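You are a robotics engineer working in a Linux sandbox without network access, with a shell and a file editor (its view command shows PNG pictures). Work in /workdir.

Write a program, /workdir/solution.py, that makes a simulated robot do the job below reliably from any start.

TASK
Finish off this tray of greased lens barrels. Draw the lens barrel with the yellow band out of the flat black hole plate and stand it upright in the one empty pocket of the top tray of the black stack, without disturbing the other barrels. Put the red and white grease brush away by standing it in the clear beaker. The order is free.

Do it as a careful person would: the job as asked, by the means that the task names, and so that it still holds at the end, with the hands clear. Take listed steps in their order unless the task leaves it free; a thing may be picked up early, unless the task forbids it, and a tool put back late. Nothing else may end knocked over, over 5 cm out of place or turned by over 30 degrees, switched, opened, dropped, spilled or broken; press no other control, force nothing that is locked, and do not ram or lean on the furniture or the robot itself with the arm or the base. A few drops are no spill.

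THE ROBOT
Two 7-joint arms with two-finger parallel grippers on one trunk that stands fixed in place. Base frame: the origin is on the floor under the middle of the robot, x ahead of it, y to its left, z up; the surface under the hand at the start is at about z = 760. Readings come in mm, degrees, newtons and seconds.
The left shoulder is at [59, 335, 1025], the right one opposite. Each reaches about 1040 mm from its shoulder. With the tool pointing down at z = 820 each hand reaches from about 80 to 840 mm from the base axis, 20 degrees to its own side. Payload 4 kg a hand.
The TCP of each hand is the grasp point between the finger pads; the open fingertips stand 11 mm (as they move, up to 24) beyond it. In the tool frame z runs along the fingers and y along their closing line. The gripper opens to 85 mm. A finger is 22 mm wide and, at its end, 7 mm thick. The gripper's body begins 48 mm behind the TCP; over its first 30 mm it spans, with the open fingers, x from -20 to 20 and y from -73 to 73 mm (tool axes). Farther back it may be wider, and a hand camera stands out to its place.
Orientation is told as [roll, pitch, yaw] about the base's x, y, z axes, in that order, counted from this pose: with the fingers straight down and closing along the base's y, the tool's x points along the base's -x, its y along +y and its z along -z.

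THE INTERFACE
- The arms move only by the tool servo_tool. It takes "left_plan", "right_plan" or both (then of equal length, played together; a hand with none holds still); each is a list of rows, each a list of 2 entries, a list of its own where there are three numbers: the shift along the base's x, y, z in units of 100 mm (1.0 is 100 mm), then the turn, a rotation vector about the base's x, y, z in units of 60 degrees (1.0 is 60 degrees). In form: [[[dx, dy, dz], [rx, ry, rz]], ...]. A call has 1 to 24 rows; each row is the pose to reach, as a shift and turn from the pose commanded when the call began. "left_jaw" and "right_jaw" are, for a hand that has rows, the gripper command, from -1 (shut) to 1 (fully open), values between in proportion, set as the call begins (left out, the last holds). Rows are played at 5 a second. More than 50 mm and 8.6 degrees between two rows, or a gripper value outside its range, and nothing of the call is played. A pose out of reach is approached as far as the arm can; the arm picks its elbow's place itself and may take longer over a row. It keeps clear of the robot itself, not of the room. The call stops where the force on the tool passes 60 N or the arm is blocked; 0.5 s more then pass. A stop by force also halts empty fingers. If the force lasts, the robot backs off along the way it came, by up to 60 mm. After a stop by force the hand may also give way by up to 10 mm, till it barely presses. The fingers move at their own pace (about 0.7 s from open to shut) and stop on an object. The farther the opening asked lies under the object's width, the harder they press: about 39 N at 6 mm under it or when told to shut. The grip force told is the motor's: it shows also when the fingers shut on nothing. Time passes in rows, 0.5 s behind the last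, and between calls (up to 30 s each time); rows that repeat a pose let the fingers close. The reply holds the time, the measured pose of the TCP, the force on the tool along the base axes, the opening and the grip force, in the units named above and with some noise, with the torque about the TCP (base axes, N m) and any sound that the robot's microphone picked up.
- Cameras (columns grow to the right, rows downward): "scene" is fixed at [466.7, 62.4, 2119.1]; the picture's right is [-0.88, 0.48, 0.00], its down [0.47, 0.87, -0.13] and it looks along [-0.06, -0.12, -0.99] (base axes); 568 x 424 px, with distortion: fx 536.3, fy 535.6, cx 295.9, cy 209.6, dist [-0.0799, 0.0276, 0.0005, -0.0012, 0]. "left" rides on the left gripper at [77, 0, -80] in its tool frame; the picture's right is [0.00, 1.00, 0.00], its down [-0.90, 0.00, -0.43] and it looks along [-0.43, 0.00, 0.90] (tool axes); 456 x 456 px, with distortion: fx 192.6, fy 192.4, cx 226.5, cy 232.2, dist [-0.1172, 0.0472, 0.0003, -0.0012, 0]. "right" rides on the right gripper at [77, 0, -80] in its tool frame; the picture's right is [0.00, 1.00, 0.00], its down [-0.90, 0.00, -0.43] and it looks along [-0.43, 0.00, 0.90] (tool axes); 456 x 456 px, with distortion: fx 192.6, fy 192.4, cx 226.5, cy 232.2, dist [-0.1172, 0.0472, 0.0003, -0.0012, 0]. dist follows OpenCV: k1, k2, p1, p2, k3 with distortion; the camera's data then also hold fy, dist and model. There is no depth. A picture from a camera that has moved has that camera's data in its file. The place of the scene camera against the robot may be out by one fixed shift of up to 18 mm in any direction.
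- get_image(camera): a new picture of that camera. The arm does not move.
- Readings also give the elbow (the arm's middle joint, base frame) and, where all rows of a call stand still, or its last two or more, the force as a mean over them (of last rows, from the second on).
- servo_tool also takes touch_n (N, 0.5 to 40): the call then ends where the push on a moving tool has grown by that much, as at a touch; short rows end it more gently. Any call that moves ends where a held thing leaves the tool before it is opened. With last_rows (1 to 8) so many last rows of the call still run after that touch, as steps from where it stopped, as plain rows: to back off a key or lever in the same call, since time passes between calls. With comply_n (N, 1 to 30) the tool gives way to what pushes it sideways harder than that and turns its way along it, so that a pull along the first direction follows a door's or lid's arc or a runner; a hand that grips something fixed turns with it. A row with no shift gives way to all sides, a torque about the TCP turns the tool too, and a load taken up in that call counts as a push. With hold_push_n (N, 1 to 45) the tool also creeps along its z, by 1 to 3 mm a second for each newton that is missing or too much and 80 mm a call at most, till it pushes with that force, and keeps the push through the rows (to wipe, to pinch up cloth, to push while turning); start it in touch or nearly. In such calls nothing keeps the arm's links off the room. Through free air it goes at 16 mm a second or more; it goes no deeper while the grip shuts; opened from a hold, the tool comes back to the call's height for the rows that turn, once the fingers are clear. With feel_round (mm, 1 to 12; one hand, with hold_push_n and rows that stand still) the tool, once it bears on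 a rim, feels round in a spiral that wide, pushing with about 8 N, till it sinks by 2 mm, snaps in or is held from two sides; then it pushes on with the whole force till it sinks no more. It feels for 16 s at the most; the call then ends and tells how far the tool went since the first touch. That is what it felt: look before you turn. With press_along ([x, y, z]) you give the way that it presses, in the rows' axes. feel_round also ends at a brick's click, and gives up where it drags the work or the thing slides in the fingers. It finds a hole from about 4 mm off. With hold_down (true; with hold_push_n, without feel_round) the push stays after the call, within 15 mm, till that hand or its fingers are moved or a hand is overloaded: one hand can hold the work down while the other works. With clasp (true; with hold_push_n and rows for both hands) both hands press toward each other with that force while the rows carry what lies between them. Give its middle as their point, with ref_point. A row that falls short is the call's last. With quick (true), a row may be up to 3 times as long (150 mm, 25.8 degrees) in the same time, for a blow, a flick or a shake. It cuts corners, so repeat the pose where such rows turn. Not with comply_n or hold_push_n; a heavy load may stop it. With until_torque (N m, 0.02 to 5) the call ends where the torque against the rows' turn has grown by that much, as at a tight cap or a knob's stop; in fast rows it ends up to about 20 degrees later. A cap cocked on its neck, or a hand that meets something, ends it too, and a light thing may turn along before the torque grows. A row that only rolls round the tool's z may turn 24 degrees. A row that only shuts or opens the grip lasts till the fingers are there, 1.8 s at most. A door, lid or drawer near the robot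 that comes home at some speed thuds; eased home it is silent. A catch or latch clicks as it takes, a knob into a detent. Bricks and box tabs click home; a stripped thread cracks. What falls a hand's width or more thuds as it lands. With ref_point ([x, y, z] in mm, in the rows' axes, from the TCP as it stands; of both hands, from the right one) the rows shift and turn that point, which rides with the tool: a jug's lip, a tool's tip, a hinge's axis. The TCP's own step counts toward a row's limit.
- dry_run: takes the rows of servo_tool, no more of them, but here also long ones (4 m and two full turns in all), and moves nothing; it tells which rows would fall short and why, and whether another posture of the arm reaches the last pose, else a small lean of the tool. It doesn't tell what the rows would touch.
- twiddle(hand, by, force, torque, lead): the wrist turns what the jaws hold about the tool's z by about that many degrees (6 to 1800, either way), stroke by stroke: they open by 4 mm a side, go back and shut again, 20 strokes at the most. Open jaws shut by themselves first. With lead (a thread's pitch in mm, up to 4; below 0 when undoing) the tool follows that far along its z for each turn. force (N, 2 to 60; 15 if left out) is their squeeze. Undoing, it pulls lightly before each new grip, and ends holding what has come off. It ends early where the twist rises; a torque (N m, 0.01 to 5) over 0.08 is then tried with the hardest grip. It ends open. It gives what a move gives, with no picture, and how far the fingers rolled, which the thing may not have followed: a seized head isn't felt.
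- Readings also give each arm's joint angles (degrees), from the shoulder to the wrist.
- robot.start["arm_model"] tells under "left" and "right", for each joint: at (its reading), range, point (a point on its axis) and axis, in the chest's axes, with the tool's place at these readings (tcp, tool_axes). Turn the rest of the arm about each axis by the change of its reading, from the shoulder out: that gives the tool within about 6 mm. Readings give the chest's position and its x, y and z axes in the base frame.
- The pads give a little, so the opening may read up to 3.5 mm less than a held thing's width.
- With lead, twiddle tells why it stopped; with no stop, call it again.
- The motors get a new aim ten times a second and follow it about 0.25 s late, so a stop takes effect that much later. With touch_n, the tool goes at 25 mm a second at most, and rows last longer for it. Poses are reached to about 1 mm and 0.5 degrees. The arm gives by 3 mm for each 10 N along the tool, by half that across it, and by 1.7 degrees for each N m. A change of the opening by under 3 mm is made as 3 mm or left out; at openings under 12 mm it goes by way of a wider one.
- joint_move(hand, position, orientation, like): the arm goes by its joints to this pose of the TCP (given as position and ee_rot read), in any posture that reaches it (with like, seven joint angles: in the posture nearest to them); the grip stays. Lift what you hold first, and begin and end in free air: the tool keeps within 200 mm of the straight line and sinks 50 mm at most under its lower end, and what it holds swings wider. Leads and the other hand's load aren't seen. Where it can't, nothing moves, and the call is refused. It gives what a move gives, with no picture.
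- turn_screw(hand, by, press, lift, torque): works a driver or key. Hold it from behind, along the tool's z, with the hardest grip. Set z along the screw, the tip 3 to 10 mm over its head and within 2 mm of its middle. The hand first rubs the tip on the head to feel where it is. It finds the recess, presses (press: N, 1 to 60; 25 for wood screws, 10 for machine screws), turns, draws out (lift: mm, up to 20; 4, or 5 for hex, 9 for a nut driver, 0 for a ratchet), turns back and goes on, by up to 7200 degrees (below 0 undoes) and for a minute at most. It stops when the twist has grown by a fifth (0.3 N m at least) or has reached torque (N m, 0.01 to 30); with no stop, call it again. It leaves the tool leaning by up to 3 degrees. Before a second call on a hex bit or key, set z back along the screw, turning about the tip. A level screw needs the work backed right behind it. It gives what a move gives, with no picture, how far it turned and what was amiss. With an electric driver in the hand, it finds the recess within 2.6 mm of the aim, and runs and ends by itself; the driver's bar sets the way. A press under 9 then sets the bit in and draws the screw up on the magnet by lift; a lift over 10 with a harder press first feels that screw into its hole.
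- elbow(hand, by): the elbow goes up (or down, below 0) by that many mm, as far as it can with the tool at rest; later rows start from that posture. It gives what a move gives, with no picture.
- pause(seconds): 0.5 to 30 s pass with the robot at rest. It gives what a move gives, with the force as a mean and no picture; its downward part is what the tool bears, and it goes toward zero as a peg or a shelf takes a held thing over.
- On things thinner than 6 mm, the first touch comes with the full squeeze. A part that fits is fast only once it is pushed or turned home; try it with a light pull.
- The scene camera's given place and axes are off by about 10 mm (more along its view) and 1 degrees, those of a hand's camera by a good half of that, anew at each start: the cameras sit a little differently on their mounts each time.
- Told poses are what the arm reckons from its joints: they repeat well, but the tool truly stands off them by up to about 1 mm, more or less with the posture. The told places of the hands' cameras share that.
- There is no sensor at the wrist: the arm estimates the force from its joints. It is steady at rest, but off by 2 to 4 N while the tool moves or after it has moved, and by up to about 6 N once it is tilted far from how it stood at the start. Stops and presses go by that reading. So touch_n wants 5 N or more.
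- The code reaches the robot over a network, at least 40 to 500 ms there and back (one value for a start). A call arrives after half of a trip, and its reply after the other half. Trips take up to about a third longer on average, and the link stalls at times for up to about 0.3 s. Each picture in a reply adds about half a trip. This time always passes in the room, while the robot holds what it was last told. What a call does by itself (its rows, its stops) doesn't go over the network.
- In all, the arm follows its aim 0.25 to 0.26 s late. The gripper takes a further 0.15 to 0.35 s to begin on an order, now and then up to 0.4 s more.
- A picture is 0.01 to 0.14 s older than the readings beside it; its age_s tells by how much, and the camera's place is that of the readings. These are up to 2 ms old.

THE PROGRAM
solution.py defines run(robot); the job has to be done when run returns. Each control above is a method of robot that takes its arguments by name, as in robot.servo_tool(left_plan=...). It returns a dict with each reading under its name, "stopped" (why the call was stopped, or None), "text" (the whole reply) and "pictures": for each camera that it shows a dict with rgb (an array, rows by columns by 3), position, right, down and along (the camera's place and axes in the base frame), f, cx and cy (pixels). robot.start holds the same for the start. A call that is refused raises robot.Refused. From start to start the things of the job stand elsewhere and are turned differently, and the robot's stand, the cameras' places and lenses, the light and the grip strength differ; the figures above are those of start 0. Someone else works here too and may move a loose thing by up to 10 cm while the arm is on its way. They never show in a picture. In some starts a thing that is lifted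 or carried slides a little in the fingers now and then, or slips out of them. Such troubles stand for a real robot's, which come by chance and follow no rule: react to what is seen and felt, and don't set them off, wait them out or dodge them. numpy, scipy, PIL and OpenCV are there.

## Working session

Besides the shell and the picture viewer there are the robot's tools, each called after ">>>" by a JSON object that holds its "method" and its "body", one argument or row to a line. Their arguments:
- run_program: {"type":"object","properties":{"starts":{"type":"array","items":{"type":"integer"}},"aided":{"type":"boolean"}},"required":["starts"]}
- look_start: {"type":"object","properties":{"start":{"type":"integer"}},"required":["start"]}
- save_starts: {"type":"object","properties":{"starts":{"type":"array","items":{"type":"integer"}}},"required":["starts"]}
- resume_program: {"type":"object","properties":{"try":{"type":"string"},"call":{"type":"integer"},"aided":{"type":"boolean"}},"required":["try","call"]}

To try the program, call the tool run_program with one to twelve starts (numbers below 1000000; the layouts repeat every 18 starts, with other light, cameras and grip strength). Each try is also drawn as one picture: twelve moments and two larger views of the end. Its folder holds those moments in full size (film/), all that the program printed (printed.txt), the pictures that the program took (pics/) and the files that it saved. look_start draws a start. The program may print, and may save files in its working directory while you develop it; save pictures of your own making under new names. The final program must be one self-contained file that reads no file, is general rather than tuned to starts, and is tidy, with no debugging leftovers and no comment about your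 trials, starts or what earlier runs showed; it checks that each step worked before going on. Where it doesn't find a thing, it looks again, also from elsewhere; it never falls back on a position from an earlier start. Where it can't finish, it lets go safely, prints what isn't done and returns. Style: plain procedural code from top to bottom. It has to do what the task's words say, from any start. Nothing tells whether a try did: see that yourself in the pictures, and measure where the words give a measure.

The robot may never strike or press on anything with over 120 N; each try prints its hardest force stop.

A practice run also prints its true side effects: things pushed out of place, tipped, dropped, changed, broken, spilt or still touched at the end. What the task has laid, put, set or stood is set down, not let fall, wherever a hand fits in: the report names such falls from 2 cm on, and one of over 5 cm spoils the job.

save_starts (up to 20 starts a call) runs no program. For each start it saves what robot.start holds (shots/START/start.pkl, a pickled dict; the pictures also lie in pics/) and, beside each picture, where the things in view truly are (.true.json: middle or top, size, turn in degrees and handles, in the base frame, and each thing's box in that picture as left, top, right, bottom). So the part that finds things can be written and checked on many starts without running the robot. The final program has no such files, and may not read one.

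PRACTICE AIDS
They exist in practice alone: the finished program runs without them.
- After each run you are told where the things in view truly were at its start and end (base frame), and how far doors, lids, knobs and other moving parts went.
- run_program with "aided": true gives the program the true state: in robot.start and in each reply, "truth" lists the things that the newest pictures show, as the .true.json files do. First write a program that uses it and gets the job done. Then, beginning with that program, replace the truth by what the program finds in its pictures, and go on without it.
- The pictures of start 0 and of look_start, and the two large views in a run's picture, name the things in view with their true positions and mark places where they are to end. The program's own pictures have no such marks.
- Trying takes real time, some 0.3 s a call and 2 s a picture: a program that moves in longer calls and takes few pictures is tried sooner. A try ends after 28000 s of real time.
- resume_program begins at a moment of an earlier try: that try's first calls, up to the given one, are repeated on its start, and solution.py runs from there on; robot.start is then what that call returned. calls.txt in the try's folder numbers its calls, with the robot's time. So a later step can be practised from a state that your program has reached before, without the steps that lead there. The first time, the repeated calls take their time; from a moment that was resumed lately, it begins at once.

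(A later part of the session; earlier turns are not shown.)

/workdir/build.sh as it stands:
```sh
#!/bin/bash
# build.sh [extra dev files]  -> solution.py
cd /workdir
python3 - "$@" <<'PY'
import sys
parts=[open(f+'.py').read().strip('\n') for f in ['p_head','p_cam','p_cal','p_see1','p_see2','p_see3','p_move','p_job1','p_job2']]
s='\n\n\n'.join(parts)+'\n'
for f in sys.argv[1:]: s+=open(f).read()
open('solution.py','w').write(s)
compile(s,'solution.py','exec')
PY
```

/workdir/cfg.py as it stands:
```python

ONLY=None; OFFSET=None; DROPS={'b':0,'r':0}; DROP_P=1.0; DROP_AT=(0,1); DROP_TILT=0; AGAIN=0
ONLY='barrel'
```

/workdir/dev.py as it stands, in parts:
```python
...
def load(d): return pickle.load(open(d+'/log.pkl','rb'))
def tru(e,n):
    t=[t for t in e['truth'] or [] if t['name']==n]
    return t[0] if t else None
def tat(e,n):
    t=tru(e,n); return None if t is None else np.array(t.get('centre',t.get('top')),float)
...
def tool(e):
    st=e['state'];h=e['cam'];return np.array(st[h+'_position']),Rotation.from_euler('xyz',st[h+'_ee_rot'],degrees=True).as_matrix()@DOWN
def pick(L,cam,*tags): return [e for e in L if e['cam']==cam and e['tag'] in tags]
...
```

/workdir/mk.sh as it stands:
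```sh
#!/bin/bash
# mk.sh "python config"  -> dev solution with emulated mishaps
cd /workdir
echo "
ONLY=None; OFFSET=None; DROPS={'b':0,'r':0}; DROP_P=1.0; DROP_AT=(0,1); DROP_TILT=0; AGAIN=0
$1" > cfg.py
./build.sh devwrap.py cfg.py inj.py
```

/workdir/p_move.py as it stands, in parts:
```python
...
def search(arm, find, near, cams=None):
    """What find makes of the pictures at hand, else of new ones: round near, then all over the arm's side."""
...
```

>>> {"method": "run_program", "body": {
  "starts": [12,13,201,1106,6001,6002,6003,6004,6005,6006],
  "aided": true
}}

```text
start 12: the program ran to its end; ended at 208 s after 96 calls; force stops 0; side effects: none; picture: runs/039_start12/film.png
truly, at the start (base frame, mm): sample lens barrel middle [534.0, 44.0, 790.0], turned -90.0 degrees; front right pocket top [538.0, 167.0, 854.0], turned -77.0 degrees; grease brush middle [484.0, -211.0, 764.0], turned 65.0 degrees; beaker top [858.0, -118.0, 764.0], turned -77.0 degrees; lens barrel middle [528.0, 211.0, 872.0], turned -90.0 degrees; lens barrel middle [583.0, 178.0, 872.0], turned -90.0 degrees; lens barrel middle [518.0, 255.0, 872.0], turned -90.0 degrees; lens barrel middle [573.0, 222.0, 872.0], turned -90.0 degrees; folded white wipe middle [457.0, -141.0, 765.0], its own corners [[461.0, -79.0, 761.0], [454.0, -79.0, 762.0], [450.0, -81.0, 763.0], [461.0, -83.0, 764.0]], 28% lying open; lens barrel middle [563.0, 265.0, 872.0], turned -90.0 degrees; lens barrel middle [508.0, 299.0, 872.0], turned -90.0 degrees; lens barrel middle [628.0, 188.0, 872.0], turned -90.0 degrees; lens barrel middle [618.0, 232.0, 872.0], turned -90.0 degrees; lens barrel middle [553.0, 309.0, 872.0], turned -90.0 degrees; lens barrel middle [608.0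, 276.0, 872.0], turned -90.0 degrees; top blister tray middle [612.0, 253.0, 862.0], turned -77.0 degrees
truly, at the end (base frame, mm): sample lens barrel middle [537.0, 168.0, 872.0], turned -86.0 degrees; front right pocket top [538.0, 167.0, 854.0], turned -77.0 degrees; grease brush middle [879.0, -103.0, 855.0], turned 26.0 degrees; beaker top [858.0, -118.0, 764.0], turned -77.0 degrees; lens barrel middle [508.0, 299.0, 872.0], turned -90.0 degrees; lens barrel middle [553.0, 309.0, 872.0], turned -90.0 degrees; lens barrel middle [518.0, 255.0, 872.0], turned -90.0 degrees; lens barrel middle [598.0, 320.0, 872.0], turned -90.0 degrees; lens barrel middle [563.0, 265.0, 872.0], turned -90.0 degrees; lens barrel middle [608.0, 276.0, 872.0], turned -90.0 degrees; lens barrel middle [528.0, 211.0, 872.0], turned -90.0 degrees; greased lens barrel middle [642.0, 330.0, 872.0], turned -136.0 degrees; lens barrel middle [573.0, 222.0, 872.0], turned -90.0 degrees; black mesh dust cover middle [512.0, -371.0, 794.0], its own corners [[447.0, -328.0, 762.0], [408.0, -426.0, 763.0], [606.0, -470.0, 765.0], [604.0, -278.0, 762.0]], 65% lying open; top blister tray middle [612.0, 253.0, 862.0], turned -77.0 degrees; clear tray cover middle [519.0, -609.0, 858.0], turned -100.0 degrees
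134 ['stand_brush'] right short
177 ['stand_brush'] right short
t 208 pics 36 takes 1/1 pokes 1

start 13: the program ran to its end; ended at 180 s after 96 calls; force stops 0; side effects: none; picture: runs/039_start13/film.png
truly, at the start (base frame, mm): sample lens barrel middle [534.0, -6.0, 790.0], turned -90.0 degrees; front right pocket top [538.0, 117.0, 854.0], turned -77.0 degrees; grease brush middle [484.0, -261.0, 764.0], turned 65.0 degrees; beaker top [800.0, -220.0, 764.0], turned -90.0 degrees; lens barrel middle [528.0, 161.0, 872.0], turned -90.0 degrees; lens barrel middle [583.0, 128.0, 872.0], turned -90.0 degrees; lens barrel middle [518.0, 205.0, 872.0], turned -90.0 degrees; lens barrel middle [573.0, 172.0, 872.0], turned -90.0 degrees; lens barrel middle [563.0, 215.0, 872.0], turned -90.0 degrees; lens barrel middle [508.0, 249.0, 872.0], turned -90.0 degrees; lens barrel middle [628.0, 138.0, 872.0], turned -90.0 degrees; lens barrel middle [618.0, 182.0, 872.0], turned -90.0 degrees; lens barrel middle [553.0, 259.0, 872.0], turned -90.0 degrees; lens barrel middle [608.0, 226.0, 872.0], turned -90.0 degrees; top blister tray middle [612.0, 203.0, 862.0], turned -77.0 degrees; lens barrel middle [484.0, 28.0, 790.0], turned -150.0 degrees
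truly, at the end (base frame, mm): sample lens barrel middle [539.0, 118.0, 872.0], turned -103.0 degrees; front right pocket top [538.0, 117.0, 854.0], turned -77.0 degrees; grease brush middle [824.0, -207.0, 855.0], turned 18.0 degrees; beaker top [800.0, -220.0, 764.0], turned -90.0 degrees; lens barrel middle [508.0, 249.0, 872.0], turned -90.0 degrees; lens barrel middle [553.0, 259.0, 872.0], turned -90.0 degrees; lens barrel middle [598.0, 270.0, 872.0], turned -90.0 degrees; lens barrel middle [518.0, 205.0, 872.0], turned -90.0 degrees; lens barrel middle [563.0, 215.0, 872.0], turned -90.0 degrees; black mesh dust cover middle [512.0, -421.0, 794.0], its own corners [[447.0, -378.0, 762.0], [408.0, -476.0, 763.0], [606.0, -520.0, 765.0], [604.0, -328.0, 762.0]], 65% lying open; greased lens barrel middle [642.0, 280.0, 872.0], turned -136.0 degrees; lens barrel middle [608.0, 226.0, 872.0], turned -90.0 degrees; lens barrel middle [528.0, 161.0, 872.0], turned -90.0 degrees; lens barrel middle [573.0, 172.0, 872.0], turned -90.0 degrees; greased lens barrel middle [652.0, 236.0, 872.0], turned -128.0 degrees; greased lens barrel middle [687.0, 290.0, 872.0], turned 154.0 degrees
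truly, parts that move: loupe case lid turns from 0 (shut) to 100 (open) degrees: -0 at the start, -0 to -0 on the way, -0 at the end
111 ['stand_brush'] right short
149 ['stand_brush'] right short
t 180 pics 36 takes 1/1 pokes 1

start 201: the program ran to its end; ended at 209 s after 96 calls; force stops 0; side effects: none; picture: runs/039_start201/film.png
truly, at the start (base frame, mm): sample lens barrel middle [484.0, 44.0, 790.0], turned -90.0 degrees; front right pocket top [488.0, 167.0, 854.0], turned -77.0 degrees; grease brush middle [434.0, -211.0, 764.0], turned 65.0 degrees; beaker top [803.0, -165.0, 764.0], turned 170.0 degrees; lens barrel middle [478.0, 211.0, 872.0], turned -90.0 degrees; lens barrel middle [468.0, 255.0, 872.0], turned -90.0 degrees; lens barrel middle [533.0, 178.0, 872.0], turned -90.0 degrees; lens barrel middle [523.0, 222.0, 872.0], turned -90.0 degrees; lens barrel middle [513.0, 265.0, 872.0], turned -90.0 degrees; lens barrel middle [458.0, 299.0, 872.0], turned -90.0 degrees; lens barrel middle [578.0, 188.0, 872.0], turned -90.0 degrees; lens barrel middle [568.0, 232.0, 872.0], turned -90.0 degrees; lens barrel middle [503.0, 309.0, 872.0], turned -90.0 degrees; lens barrel middle [558.0, 276.0, 872.0], turned -90.0 degrees; top blister tray middle [562.0, 253.0, 862.0], turned -77.0 degrees; lens barrel middle [548.0, 320.0, 872.0], turned -90.0 degrees
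truly, at the end (base frame, mm): sample lens barrel middle [489.0, 166.0, 872.0], turned -91.0 degrees; front right pocket top [488.0, 167.0, 854.0], turned -77.0 degrees; grease brush middle [827.0, -154.0, 854.0], turned 22.0 degrees; beaker top [803.0, -165.0, 764.0], turned 170.0 degrees; lens barrel middle [458.0, 299.0, 872.0], turned -90.0 degrees; lens barrel middle [503.0, 309.0, 872.0], turned -90.0 degrees; lens barrel middle [548.0, 320.0, 872.0], turned -90.0 degrees; lens barrel middle [468.0, 255.0, 872.0], turned -90.0 degrees; lens barrel middle [513.0, 265.0, 872.0], turned -90.0 degrees; greased lens barrel middle [592.0, 330.0, 872.0], turned -136.0 degrees; lens barrel middle [558.0, 276.0, 872.0], turned -90.0 degrees; greased lens barrel middle [602.0, 286.0, 872.0], turned -128.0 degrees; lens barrel middle [478.0, 211.0, 872.0], turned -90.0 degrees; lens barrel middle [523.0, 222.0, 872.0], turned -90.0 degrees; greased lens barrel middle [637.0, 340.0, 872.0], turned 155.0 degrees; top blister tray middle [562.0, 253.0, 862.0], turned -77.0 degrees
truly, parts that move: bench scale tare button slides from 0 (shut) to 2 (open) mm: -0 at the start, -0 to -0 on the way, -0 at the end
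134 ['stand_brush'] right short
178 ['stand_brush'] right short
t 208 pics 36 takes 1/1 pokes 1

start 1106: the program ran to its end; ended at 179 s after 96 calls; force stops 0; side effects: none; picture: runs/039_start1106/film.png
truly, at the start (base frame, mm): sample lens barrel middle [484.0, 44.0, 790.0], turned -90.0 degrees; front right pocket top [488.0, 167.0, 854.0], turned -77.0 degrees; grease brush middle [434.0, -211.0, 764.0], turned 65.0 degrees; beaker top [750.0, -170.0, 764.0], turned -90.0 degrees; lens barrel middle [478.0, 211.0, 872.0], turned -90.0 degrees; lens barrel middle [533.0, 178.0, 872.0], turned -90.0 degrees; lens barrel middle [468.0, 255.0, 872.0], turned -90.0 degrees; lens barrel middle [523.0, 222.0, 872.0], turned -90.0 degrees; lens barrel middle [513.0, 265.0, 872.0], turned -90.0 degrees; lens barrel middle [578.0, 188.0, 872.0], turned -90.0 degrees; lens barrel middle [458.0, 299.0, 872.0], turned -90.0 degrees; lens barrel middle [568.0, 232.0, 872.0], turned -90.0 degrees; lens barrel middle [503.0, 309.0, 872.0], turned -90.0 degrees; lens barrel middle [558.0, 276.0, 872.0], turned -90.0 degrees; top blister tray middle [562.0, 253.0, 862.0], turned -77.0 degrees; greased lens barrel middle [622.0, 198.0, 872.0], turned -137.0 degrees
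truly, at the end (base frame, mm): sample lens barrel middle [488.0, 167.0, 872.0], turned -90.0 degrees; front right pocket top [488.0, 167.0, 854.0], turned -77.0 degrees; grease brush middle [774.0, -158.0, 854.0], turned 25.0 degrees; beaker top [750.0, -170.0, 764.0], turned -90.0 degrees; lens barrel middle [458.0, 299.0, 872.0], turned -90.0 degrees; lens barrel middle [503.0, 309.0, 872.0], turned -90.0 degrees; lens barrel middle [548.0, 320.0, 872.0], turned -90.0 degrees; lens barrel middle [468.0, 255.0, 872.0], turned -90.0 degrees; lens barrel middle [513.0, 265.0, 872.0], turned -90.0 degrees; greased lens barrel middle [592.0, 330.0, 872.0], turned -136.0 degrees; lens barrel middle [558.0, 276.0, 872.0], turned -90.0 degrees; greased lens barrel middle [602.0, 286.0, 872.0], turned -128.0 degrees; lens barrel middle [478.0, 211.0, 872.0], turned -90.0 degrees; lens barrel middle [523.0, 222.0, 872.0], turned -90.0 degrees; greased lens barrel middle [637.0, 340.0, 872.0], turned 155.0 degrees; top blister tray middle [562.0, 253.0, 862.0], turned -77.0 degrees
t 179 pics 36 takes 1/1 pokes 1

start 6001: the program ran to its end; ended at 175 s after 97 calls; force stops 0; side effects: none; picture: runs/039_start6001/film.png
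truly, at the start (base frame, mm): sample lens barrel middle [534.0, 94.0, 790.0], turned -90.0 degrees; front right pocket top [538.0, 217.0, 854.0], turned -77.0 degrees; grease brush middle [484.0, -161.0, 764.0], turned 65.0 degrees; beaker top [873.0, -122.0, 764.0], turned -146.0 degrees; lens barrel middle [528.0, 261.0, 872.0], turned -90.0 degrees; lens barrel middle [518.0, 305.0, 872.0], turned -90.0 degrees; lens barrel middle [583.0, 228.0, 872.0], turned -90.0 degrees; lens barrel middle [484.0, 128.0, 790.0], turned -150.0 degrees; lens barrel middle [573.0, 272.0, 872.0], turned -90.0 degrees; lens barrel middle [508.0, 349.0, 872.0], turned -90.0 degrees; lens barrel middle [563.0, 316.0, 872.0], turned -90.0 degrees; lens barrel middle [628.0, 238.0, 872.0], turned -90.0 degrees; lens barrel middle [618.0, 282.0, 872.0], turned -90.0 degrees; lens barrel middle [553.0, 359.0, 872.0], turned -90.0 degrees; folded white wipe middle [457.0, -91.0, 765.0], its own corners [[461.0, -29.0, 761.0], [454.0, -29.0, 762.0], [450.0, -31.0, 763.0], [461.0, -33.0, 764.0]], 28% lying open; top blister tray middle [612.0, 304.0, 862.0], turned -77.0 degrees
truly, at the end (base frame, mm): sample lens barrel middle [537.0, 217.0, 872.0], turned -90.0 degrees; front right pocket top [538.0, 217.0, 854.0], turned -77.0 degrees; grease brush middle [897.0, -105.0, 853.0], turned 23.0 degrees; beaker top [873.0, -122.0, 764.0], turned -146.0 degrees; lens barrel middle [508.0, 349.0, 872.0], turned -90.0 degrees; lens barrel middle [553.0, 359.0, 872.0], turned -90.0 degrees; lens barrel middle [518.0, 305.0, 872.0], turned -90.0 degrees; lens barrel middle [563.0, 315.0, 872.0], turned -90.0 degrees; lens barrel middle [598.0, 370.0, 872.0], turned -90.0 degrees; lens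 barrel middle [528.0, 261.0, 872.0], turned -90.0 degrees; lens barrel middle [608.0, 326.0, 872.0], turned -90.0 degrees; lens barrel middle [573.0, 272.0, 872.0], turned -90.0 degrees; clear tray cover middle [519.0, -559.0, 858.0], turned -100.0 degrees; greased lens barrel middle [642.0, 380.0, 872.0], turned -136.0 degrees; clear tray cover middle [519.0, -559.0, 850.0], turned -100.0 degrees; top blister tray middle [612.0, 304.0, 862.0], turned -77.0 degrees
truly, parts that move: loupe case lid turns from 0 (shut) to 100 (open) degrees: -0 at the start, -0 to -0 on the way, -0 at the end; bench scale tare button slides from 0 (shut) to 2 (open) mm: -0 at the start, -0 to -0 on the way, -0 at the end
109 ['stand_brush'] right short
146 ['stand_brush'] right short
t 175 pics 36 takes 1/1 pokes 1

start 6002: the program ran to its end; ended at 207 s after 96 calls; force stops 0; side effects: none; picture: runs/039_start6002/film.png
truly, at the start (base frame, mm): sample lens barrel middle [484.0, 44.0, 790.0], turned -90.0 degrees; front right pocket top [488.0, 167.0, 854.0], turned -77.0 degrees; grease brush middle [434.0, -211.0, 764.0], turned 65.0 degrees; beaker top [750.0, -170.0, 764.0], turned -90.0 degrees; lens barrel middle [478.0, 211.0, 872.0], turned -90.0 degrees; lens barrel middle [468.0, 255.0, 872.0], turned -90.0 degrees; lens barrel middle [533.0, 178.0, 872.0], turned -90.0 degrees; lens barrel middle [523.0, 222.0, 872.0], turned -90.0 degrees; lens barrel middle [458.0, 299.0, 872.0], turned -90.0 degrees; lens barrel middle [513.0, 265.0, 872.0], turned -90.0 degrees; lens barrel middle [578.0, 188.0, 872.0], turned -90.0 degrees; lens barrel middle [434.0, 78.0, 790.0], turned -150.0 degrees; lens barrel middle [568.0, 232.0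, 872.0], turned -90.0 degrees; black mesh dust cover middle [462.0, -371.0, 794.0], its own corners [[397.0, -328.0, 762.0], [358.0, -426.0, 763.0], [556.0, -470.0, 765.0], [554.0, -278.0, 762.0]], 65% lying open; lens barrel middle [503.0, 309.0, 872.0], turned -90.0 degrees; folded white wipe middle [407.0, -141.0, 765.0], its own corners [[411.0, -79.0, 761.0], [404.0, -79.0, 762.0], [400.0, -81.0, 763.0], [411.0, -83.0, 764.0]], 28% lying open
truly, at the end (base frame, mm): sample lens barrel middle [488.0, 167.0, 872.0], turned -91.0 degrees; front right pocket top [488.0, 167.0, 854.0], turned -77.0 degrees; grease brush middle [774.0, -157.0, 854.0], turned 22.0 degrees; beaker top [750.0, -170.0, 764.0], turned -90.0 degrees; lens barrel middle [458.0, 299.0, 872.0], turned -90.0 degrees; lens barrel middle [503.0, 309.0, 872.0], turned -90.0 degrees; lens barrel middle [548.0, 320.0, 872.0], turned -90.0 degrees; lens barrel middle [468.0, 255.0, 872.0], turned -90.0 degrees; lens barrel middle [513.0, 265.0, 872.0], turned -90.0 degrees; greased lens barrel middle [592.0, 330.0, 872.0], turned -136.0 degrees; lens barrel middle [558.0, 276.0, 872.0], turned -90.0 degrees; greased lens barrel middle [602.0, 286.0, 872.0], turned -128.0 degrees; lens barrel middle [478.0, 211.0, 872.0], turned -90.0 degrees; lens barrel middle [523.0, 222.0, 872.0], turned -90.0 degrees; greased lens barrel middle [637.0, 340.0, 872.0], turned 154.0 degrees; top blister tray middle [562.0, 253.0, 862.0], turned -77.0 degrees
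truly, parts that move: loupe case lid turns from 0 (shut) to 100 (open) degrees: -0 at the start, -0 to -0 on the way, -0 at the end
t 207 pics 36 takes 1/1 pokes 1

start 6003: the program ran to its end; ended at 192 s after 96 calls; force stops 0; side effects: none; picture: runs/039_start6003/film.png
truly, at the start (base frame, mm): sample lens barrel middle [484.0, -6.0, 790.0], turned -90.0 degrees; front right pocket top [488.0, 117.0, 854.0], turned -77.0 degrees; grease brush middle [434.0, -261.0, 764.0], turned 65.0 degrees; beaker top [750.0, -220.0, 764.0], turned -90.0 degrees; lens barrel middle [478.0, 161.0, 872.0], turned -90.0 degrees; lens barrel middle [533.0, 128.0, 872.0], turned -90.0 degrees; lens barrel middle [468.0, 205.0, 872.0], turned -90.0 degrees; lens barrel middle [523.0, 172.0, 872.0], turned -90.0 degrees; lens barrel middle [513.0, 216.0, 872.0], turned -90.0 degrees; lens barrel middle [458.0, 249.0, 872.0], turned -90.0 degrees; lens barrel middle [578.0, 138.0, 872.0], turned -90.0 degrees; lens barrel middle [568.0, 182.0, 872.0], turned -90.0 degrees; lens barrel middle [503.0, 259.0, 872.0], turned -90.0 degrees; lens barrel middle [558.0, 226.0, 872.0], turned -90.0 degrees; top blister tray middle [562.0, 204.0, 862.0], turned -77.0 degrees; greased lens barrel middle [622.0, 148.0, 872.0], turned -137.0 degrees
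truly, at the end (base frame, mm): sample lens barrel middle [488.0, 117.0, 872.0], turned -91.0 degrees; front right pocket top [488.0, 117.0, 854.0], turned -77.0 degrees; grease brush middle [774.0, -208.0, 855.0], turned 20.0 degrees; beaker top [750.0, -220.0, 764.0], turned -90.0 degrees; lens barrel middle [503.0, 259.0, 872.0], turned -90.0 degrees; lens barrel middle [458.0, 249.0, 872.0], turned -90.0 degrees; lens barrel middle [548.0, 270.0, 872.0], turned -90.0 degrees; greased lens barrel middle [592.0, 280.0, 872.0], turned -136.0 degrees; lens barrel middle [513.0, 215.0, 872.0], turned -90.0 degrees; lens barrel middle [468.0, 205.0, 872.0], turned -90.0 degrees; lens barrel middle [558.0, 226.0, 872.0], turned -90.0 degrees; black mesh dust cover middle [461.0, -422.0, 793.0], its own corners [[397.0, -378.0, 762.0], [359.0, -484.0, 762.0], [556.0, -520.0, 765.0], [555.0, -328.0, 762.0]], 66% lying open; greased lens barrel middle [637.0, 290.0, 872.0], turned 155.0 degrees; greased lens barrel middle [602.0, 236.0, 872.0], turned -128.0 degrees; top blister tray middle [562.0, 204.0, 862.0], turned -77.0 degrees; lens barrel middle [523.0, 172.0, 872.0], turned -90.0 degrees
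truly, parts that move: loupe case lid turns from 0 (shut) to 100 (open) degrees: -0 at the start, -0 to -0 on the way, -0 at the end
t 192 pics 36 takes 1/1 pokes 1

start 6004: the program ran to its end; ended at 190 s after 96 calls; force stops 0; side effects: none; picture: runs/039_start6004/film.png
truly, at the start (base frame, mm): sample lens barrel middle [484.0, 44.0, 790.0], turned -90.0 degrees; front right pocket top [488.0, 167.0, 854.0], turned -77.0 degrees; grease brush middle [434.0, -211.0, 764.0], turned 65.0 degrees; beaker top [750.0, -170.0, 764.0], turned -90.0 degrees; lens barrel middle [478.0, 211.0, 872.0], turned -90.0 degrees; lens barrel middle [468.0, 255.0, 872.0], turned -90.0 degrees; lens barrel middle [533.0, 178.0, 872.0], turned -90.0 degrees; lens barrel middle [523.0, 222.0, 872.0], turned -90.0 degrees; lens barrel middle [513.0, 265.0, 872.0], turned -90.0 degrees; lens barrel middle [458.0, 299.0, 872.0], turned -90.0 degrees; lens barrel middle [578.0, 188.0, 872.0], turned -90.0 degrees; lens barrel middle [568.0, 232.0, 872.0], turned -90.0 degrees; lens barrel middle [503.0, 309.0, 872.0], turned -90.0 degrees; lens barrel middle [558.0, 276.0, 872.0], turned -90.0 degrees; top blister tray middle [562.0, 253.0, 862.0], turned -77.0 degrees; greased lens barrel middle [622.0, 198.0, 872.0], turned -137.0 degrees
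truly, at the end (base frame, mm): sample lens barrel middle [488.0, 167.0, 872.0], turned -89.0 degrees; front right pocket top [488.0, 167.0, 854.0], turned -77.0 degrees; grease brush middle [773.0, -158.0, 854.0], turned 24.0 degrees; beaker top [750.0, -170.0, 764.0], turned -90.0 degrees; lens barrel middle [458.0, 299.0, 872.0], turned -90.0 degrees; lens barrel middle [503.0, 309.0, 872.0], turned -90.0 degrees; lens barrel middle [548.0, 320.0, 872.0], turned -90.0 degrees; lens barrel middle [468.0, 255.0, 872.0], turned -90.0 degrees; lens barrel middle [513.0, 265.0, 872.0], turned -90.0 degrees; greased lens barrel middle [592.0, 330.0, 872.0], turned -136.0 degrees; lens barrel middle [558.0, 276.0, 872.0], turned -90.0 degrees; greased lens barrel middle [602.0, 286.0, 872.0], turned -128.0 degrees; lens barrel middle [478.0, 211.0, 872.0], turned -90.0 degrees; lens barrel middle [523.0, 222.0, 872.0], turned -90.0 degrees; greased lens barrel middle [637.0, 340.0, 872.0], turned 155.0 degrees; top blister tray middle [562.0, 253.0, 862.0], turned -77.0 degrees
t 190 pics 36 takes 1/1 pokes 1

start 6005: the program ran to its end; ended at 184 s after 96 calls; force stops 0; side effects: none; picture: runs/039_start6005/film.png
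truly, at the start (base frame, mm): sample lens barrel middle [534.0, 94.0, 790.0], turned -90.0 degrees; front right pocket top [538.0, 217.0, 854.0], turned -77.0 degrees; grease brush middle [484.0, -161.0, 764.0], turned 65.0 degrees; beaker top [800.0, -120.0, 764.0], turned -90.0 degrees; lens barrel middle [528.0, 261.0, 872.0], turned -90.0 degrees; lens barrel middle [518.0, 305.0, 872.0], turned -90.0 degrees; lens barrel middle [583.0, 228.0, 872.0], turned -90.0 degrees; lens barrel middle [573.0, 272.0, 872.0], turned -90.0 degrees; lens barrel middle [508.0, 349.0, 872.0], turned -90.0 degrees; lens barrel middle [563.0, 315.0, 872.0], turned -90.0 degrees; lens barrel middle [553.0, 359.0, 872.0], turned -90.0 degrees; lens barrel middle [628.0, 238.0, 872.0], turned -90.0 degrees; lens barrel middle [618.0, 282.0, 872.0], turned -90.0 degrees; lens barrel middle [608.0, 326.0, 872.0], turned -90.0 degrees; top blister tray middle [612.0, 303.0, 862.0], turned -77.0 degrees; lens barrel middle [484.0, 128.0, 790.0], turned -150.0 degrees
truly, at the end (base frame, mm): sample lens barrel middle [538.0, 218.0, 872.0], turned -90.0 degrees; front right pocket top [538.0, 217.0, 854.0], turned -77.0 degrees; grease brush middle [823.0, -107.0, 854.0], turned 25.0 degrees; beaker top [800.0, -120.0, 764.0], turned -90.0 degrees; lens barrel middle [508.0, 349.0, 872.0], turned -90.0 degrees; lens barrel middle [553.0, 359.0, 872.0], turned -90.0 degrees; lens barrel middle [518.0, 305.0, 872.0], turned -90.0 degrees; lens barrel middle [563.0, 315.0, 872.0], turned -90.0 degrees; lens barrel middle [598.0, 370.0, 872.0], turned -90.0 degrees; lens barrel middle [528.0, 261.0, 872.0], turned -90.0 degrees; lens barrel middle [608.0, 326.0, 872.0], turned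 -90.0 degrees; lens barrel middle [573.0, 272.0, 872.0], turned -90.0 degrees; clear tray cover middle [519.0, -559.0, 858.0], turned -100.0 degrees; greased lens barrel middle [642.0, 380.0, 872.0], turned -136.0 degrees; clear tray cover middle [519.0, -559.0, 850.0], turned -100.0 degrees; top blister tray middle [612.0, 303.0, 862.0], turned -77.0 degrees
113 ['stand_brush'] right short
152 ['stand_brush'] right short
t 183 pics 36 takes 1/1 pokes 1

start 6006: the program ran to its end; ended at 166 s after 96 calls; force stops 0; side effects: none; picture: runs/039_start6006/film.png
truly, at the start (base frame, mm): sample lens barrel middle [534.0, 44.0, 790.0], turned -90.0 degrees; front right pocket top [538.0, 167.0, 854.0], turned -77.0 degrees; grease brush middle [484.0, -211.0, 764.0], turned 65.0 degrees; beaker top [858.0, -118.0, 764.0], turned -77.0 degrees; black mesh dust cover middle [512.0, -371.0, 794.0], its own corners [[447.0, -328.0, 762.0], [408.0, -426.0, 763.0], [606.0, -470.0, 765.0], [604.0, -278.0, 762.0]], 65% lying open; lens barrel middle [528.0, 211.0, 872.0], turned -90.0 degrees; lens barrel middle [518.0, 255.0, 872.0], turned -90.0 degrees; lens barrel middle [508.0, 299.0, 872.0], turned -90.0 degrees; lens barrel middle [573.0, 222.0, 872.0], turned -90.0 degrees; lens barrel middle [563.0, 265.0, 872.0], turned -90.0 degrees; lens barrel middle [583.0, 178.0, 872.0], turned -90.0 degrees; folded white wipe middle [457.0, -141.0, 765.0], its own corners [[461.0, -79.0, 761.0], [454.0, -79.0, 762.0], [450.0, -81.0, 763.0], [461.0, -83.0, 764.0]], 28% lying open; grease dish middle [577.0, -186.0, 773.0], turned -90.0 degrees; lens barrel middle [553.0, 309.0, 872.0], turned -90.0 degrees; white wrapping paper middle [597.0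, -180.0, 768.0], its own corners [[560.0, -48.0, 788.0], [462.0, -227.0, 760.0], [632.0, -310.0, 772.0], [725.0, -141.0, 781.0]], 96% lying open; lens barrel middle [618.0, 232.0, 872.0], turned -90.0 degrees
truly, at the end (base frame, mm): sample lens barrel middle [538.0, 167.0, 872.0], turned -90.0 degrees; front right pocket top [538.0, 167.0, 854.0], turned -77.0 degrees; grease brush middle [880.0, -104.0, 855.0], turned 25.0 degrees; beaker top [858.0, -118.0, 764.0], turned -77.0 degrees; lens barrel middle [508.0, 299.0, 872.0], turned -90.0 degrees; lens barrel middle [553.0, 309.0, 872.0], turned -90.0 degrees; lens barrel middle [518.0, 255.0, 872.0], turned -90.0 degrees; lens barrel middle [598.0, 320.0, 872.0], turned -90.0 degrees; lens barrel middle [563.0, 265.0, 872.0], turned -90.0 degrees; lens barrel middle [608.0, 276.0, 872.0], turned -90.0 degrees; lens barrel middle [528.0, 211.0, 872.0], turned -90.0 degrees; greased lens barrel middle [642.0, 330.0, 872.0], turned -136.0 degrees; lens barrel middle [573.0, 222.0, 872.0], turned -90.0 degrees; black mesh dust cover middle [511.0, -372.0, 793.0], its own corners [[447.0, -328.0, 762.0], [409.0, -434.0, 762.0], [606.0, -470.0, 765.0], [605.0, -279.0, 762.0]], 66% lying open; top blister tray middle [612.0, 253.0, 862.0], turned -77.0 degrees; clear tray cover middle [519.0, -609.0, 858.0], turned -100.0 degrees
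truly, parts that move: loupe case lid turns from 0 (shut) to 100 (open) degrees: -0 at the start, -0 to -0 on the way, -0 at the end
103 ['stand_brush'] right short
139 ['stand_brush'] right short
t 166 pics 36 takes 1/1 pokes 1
```

```bash
cd /workdir; cat > t_sl.py <<'E'
from dev import *
import re
for d in sorted(glob.glob('runs/03[189]_*')):
    T=open(d+'/log.txt').read().split('\n'); L=load(d); out=d[5:].ljust(14)
    e=pick(L,'left','carry_barrel')
    if e:
        p,R=tool(e[-1]); t=tru(e[-1],'sample lens barrel'); out+=' barrel %s tilt %s'%((tat(e[-1],'sample lens barrel')-p)@R,t.get('tilt'))
    i=[k for k,l in enumerate(T) if '> lower_barrel' in l][-1]; out+=' z '+re.search(r'\[(.*?)\]',T[i+1])[1].split()[2]
    e=pick(L,'right','carry_brush')
    if e:
        p,R=tool(e[-1]); t=tru(e[-1],'grease brush'); out+=' brush %s tilt %s'%((tat(e[-1],'grease brush')-p)@R,t.get('tilt'))
    i=[k for k,l in enumerate(T) if '> lower_brush' in l][-1]; l=[l for l in T[i:] if re.search(r' r \d',l)][1]
    out+=' z '+re.search(r'\[(.*?)\]',l)[1].split()[2]+(' touch' if 'stopped' in l else '')
    print(out)
E
python3 t_sl.py
```

```text
031_start1101  barrel [ 1.6  0.4 26.6] tilt 1 z 898.3 brush [-15.7  -0.4  21.6] tilt 32 z 882.1 touch
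031_start1102  barrel [ 0.1  0.2 26.3] tilt 1 z 897.5 brush [-14.8   0.9  20.3] tilt 32 z 881.3 touch
031_start1103  barrel [ 0.  -0.6 26.4] tilt 0 z 898.4 brush [-14.9   0.3  20.5] tilt 32 z 881.2 touch
031_start1104  barrel [ 1.5  0.  26.2] tilt 1 z 898.6 brush [-14.9  -0.7  20.9] tilt 31 z 881.2 touch
031_start1105  barrel [ 1.4 -0.  26.6] tilt 0 z 898.6 brush [-16.   -0.6  21. ] tilt 32 z 882.1 touch
031_start1106  barrel [-1.9  0.6 32.3] tilt 2 z 902.9 brush [-16.1  -0.3  22.6] tilt 33 z 885.9 touch
031_start1107  barrel [ 1.7  0.1 26.3] tilt 1 z 898. brush [-16.9  -1.2  22.7] tilt 33 z 882.8 touch
031_start1108  barrel [ 2.3 -0.1 25.7] tilt 0 z 898.1 brush [-15.2   1.1  22.8] tilt 33 z 882.8 touch
031_start1109  barrel [ 1.  -0.9 25.5] tilt 1 z 897.7 brush [-15.9  -0.4  21. ] tilt 32 z 882.4 touch
031_start1110  barrel [ 1.3 -0.8 26.2] tilt 1 z 898.2 brush [-15.8   0.2  20.8] tilt 31 z 881.2
031_start1111  barrel [ 0.8 -0.9 24.9] tilt 1 z 897.8 brush [-15.2  -0.2  21.1] tilt 33 z 882.5 touch
031_start1112  barrel [ 1.   0.7 26.3] tilt 0 z 898. brush [-15.5  -0.6  22.6] tilt 34 z 884.5 touch
038_start4013  barrel [ 2.1  0.3 25.5] tilt 0 z 897.7 brush [-14.5  -0.3  21.8] tilt 32 z 881.7 touch
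038_start4120  barrel [ 0.3 -0.5 27.5] tilt 0 z 899.2 brush [-15.4  -0.1  21.4] tilt 32 z 882.6 touch
038_start4227  barrel [ 0.4 -0.1 26.4] tilt 0 z 898.1 brush [-14.5   0.6  20.5] tilt 32 z 882.1 touch
038_start4334  barrel [-1.   0.7 26.5] tilt 0 z 898.1 brush [-15.5  -0.2  20.2] tilt 32 z 881.1
038_start4441  barrel [-0.  -0.6 25.2] tilt 1 z 897.6 brush [-16.8   0.7  22. ] tilt 33 z 882.8 touch
038_start4548  barrel [ 2.2 -0.3 27.1] tilt 0 z 898.3 brush [-14.8  -0.8  20.9] tilt 32 z 880.7 touch
038_start4655  barrel [ 0.3 -0.3 25.9] tilt 0 z 897.8 brush [-14.8  -0.5  20.7] tilt 31 z 881.2 touch
038_start4762  barrel [ 1.8  0.9 26.6] tilt 0 z 898.1 brush [-15.7  -0.1  21. ] tilt 32 z 881.8 touch
038_start4869  barrel [ 0.6  0.5 26.7] tilt 0 z 898.6 brush [-15.1  -0.3  20.1] tilt 32 z 880.8 touch
038_start4976  barrel [ 0.6 -0.9 26.6] tilt 0 z 898.8 brush [-17.4   0.1  22.8] tilt 34 z 885.5 touch
038_start5083  barrel [ 0.1  0.3 27. ] tilt 1 z 898.5 brush [-14.7   0.1  20.4] tilt 32 z 881.7 touch
038_start5190  barrel [ 0.3  0.4 27.6] tilt 0 z 900.1 brush [-15.1  -0.   22.2] tilt 32 z 884.9 touch
039_start1106  barrel [ 0.4  0.1 26.7] tilt 1 z 898.9 brush [-15.4  -0.2  20.4] tilt 32 z 882.5 touch
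039_start12    barrel [ 0.6 -0.  26.6] tilt 1 z 898.3 brush [-14.9   0.4  20.5] tilt 32 z 881.6 touch
039_start13    barrel [ 0.3 -0.  26.4] tilt 0 z 898. brush [-15.1   0.1  22.4] tilt 33 z 885.1 touch
039_start201   barrel [ 0.9 -1.1 26.5] tilt 0 z 898.7 brush [-17.2   0.2  19.8] tilt 32 z 882.4 touch
039_start6001  barrel [ 1.4  0.1 26.3] tilt 1 z 898.3 brush [-16.6   2.1  22. ] tilt 33 z 885.4 touch
039_start6002  barrel [ 0.5 -0.6 27.1] tilt 0 z 898.9 brush [-15.1  -0.4  21.5] tilt 32 z 881.1
039_start6003  barrel [ 1.2 -0.7 26.8] tilt 1 z 898.6 brush [-16.2  -0.3  21.2] tilt 32 z 882.
039_start6004  barrel [ 1.6  0.2 27.7] tilt 1 z 899.4 brush [-14.7  -0.7  21. ] tilt 32 z 881.7 touch
039_start6005  barrel [ 0.9 -0.5 27.4] tilt 1 z 899.4 brush [-16.3  -0.6  21.8] tilt 32 z 882.9 touch
039_start6006  barrel [ 0.6  0.3 26.7] tilt 0 z 899. brush [-16.5   0.5  22.4] tilt 33 z 884.7 touch
```

```bash
cd /workdir && ./mk.sh "ONLY='brush'; DROPS={'b':0,'r':1}; DROP_AT=(0.05,1.0); DROP_P=0.55; AGAIN=1"
```

```text
(no output)
```

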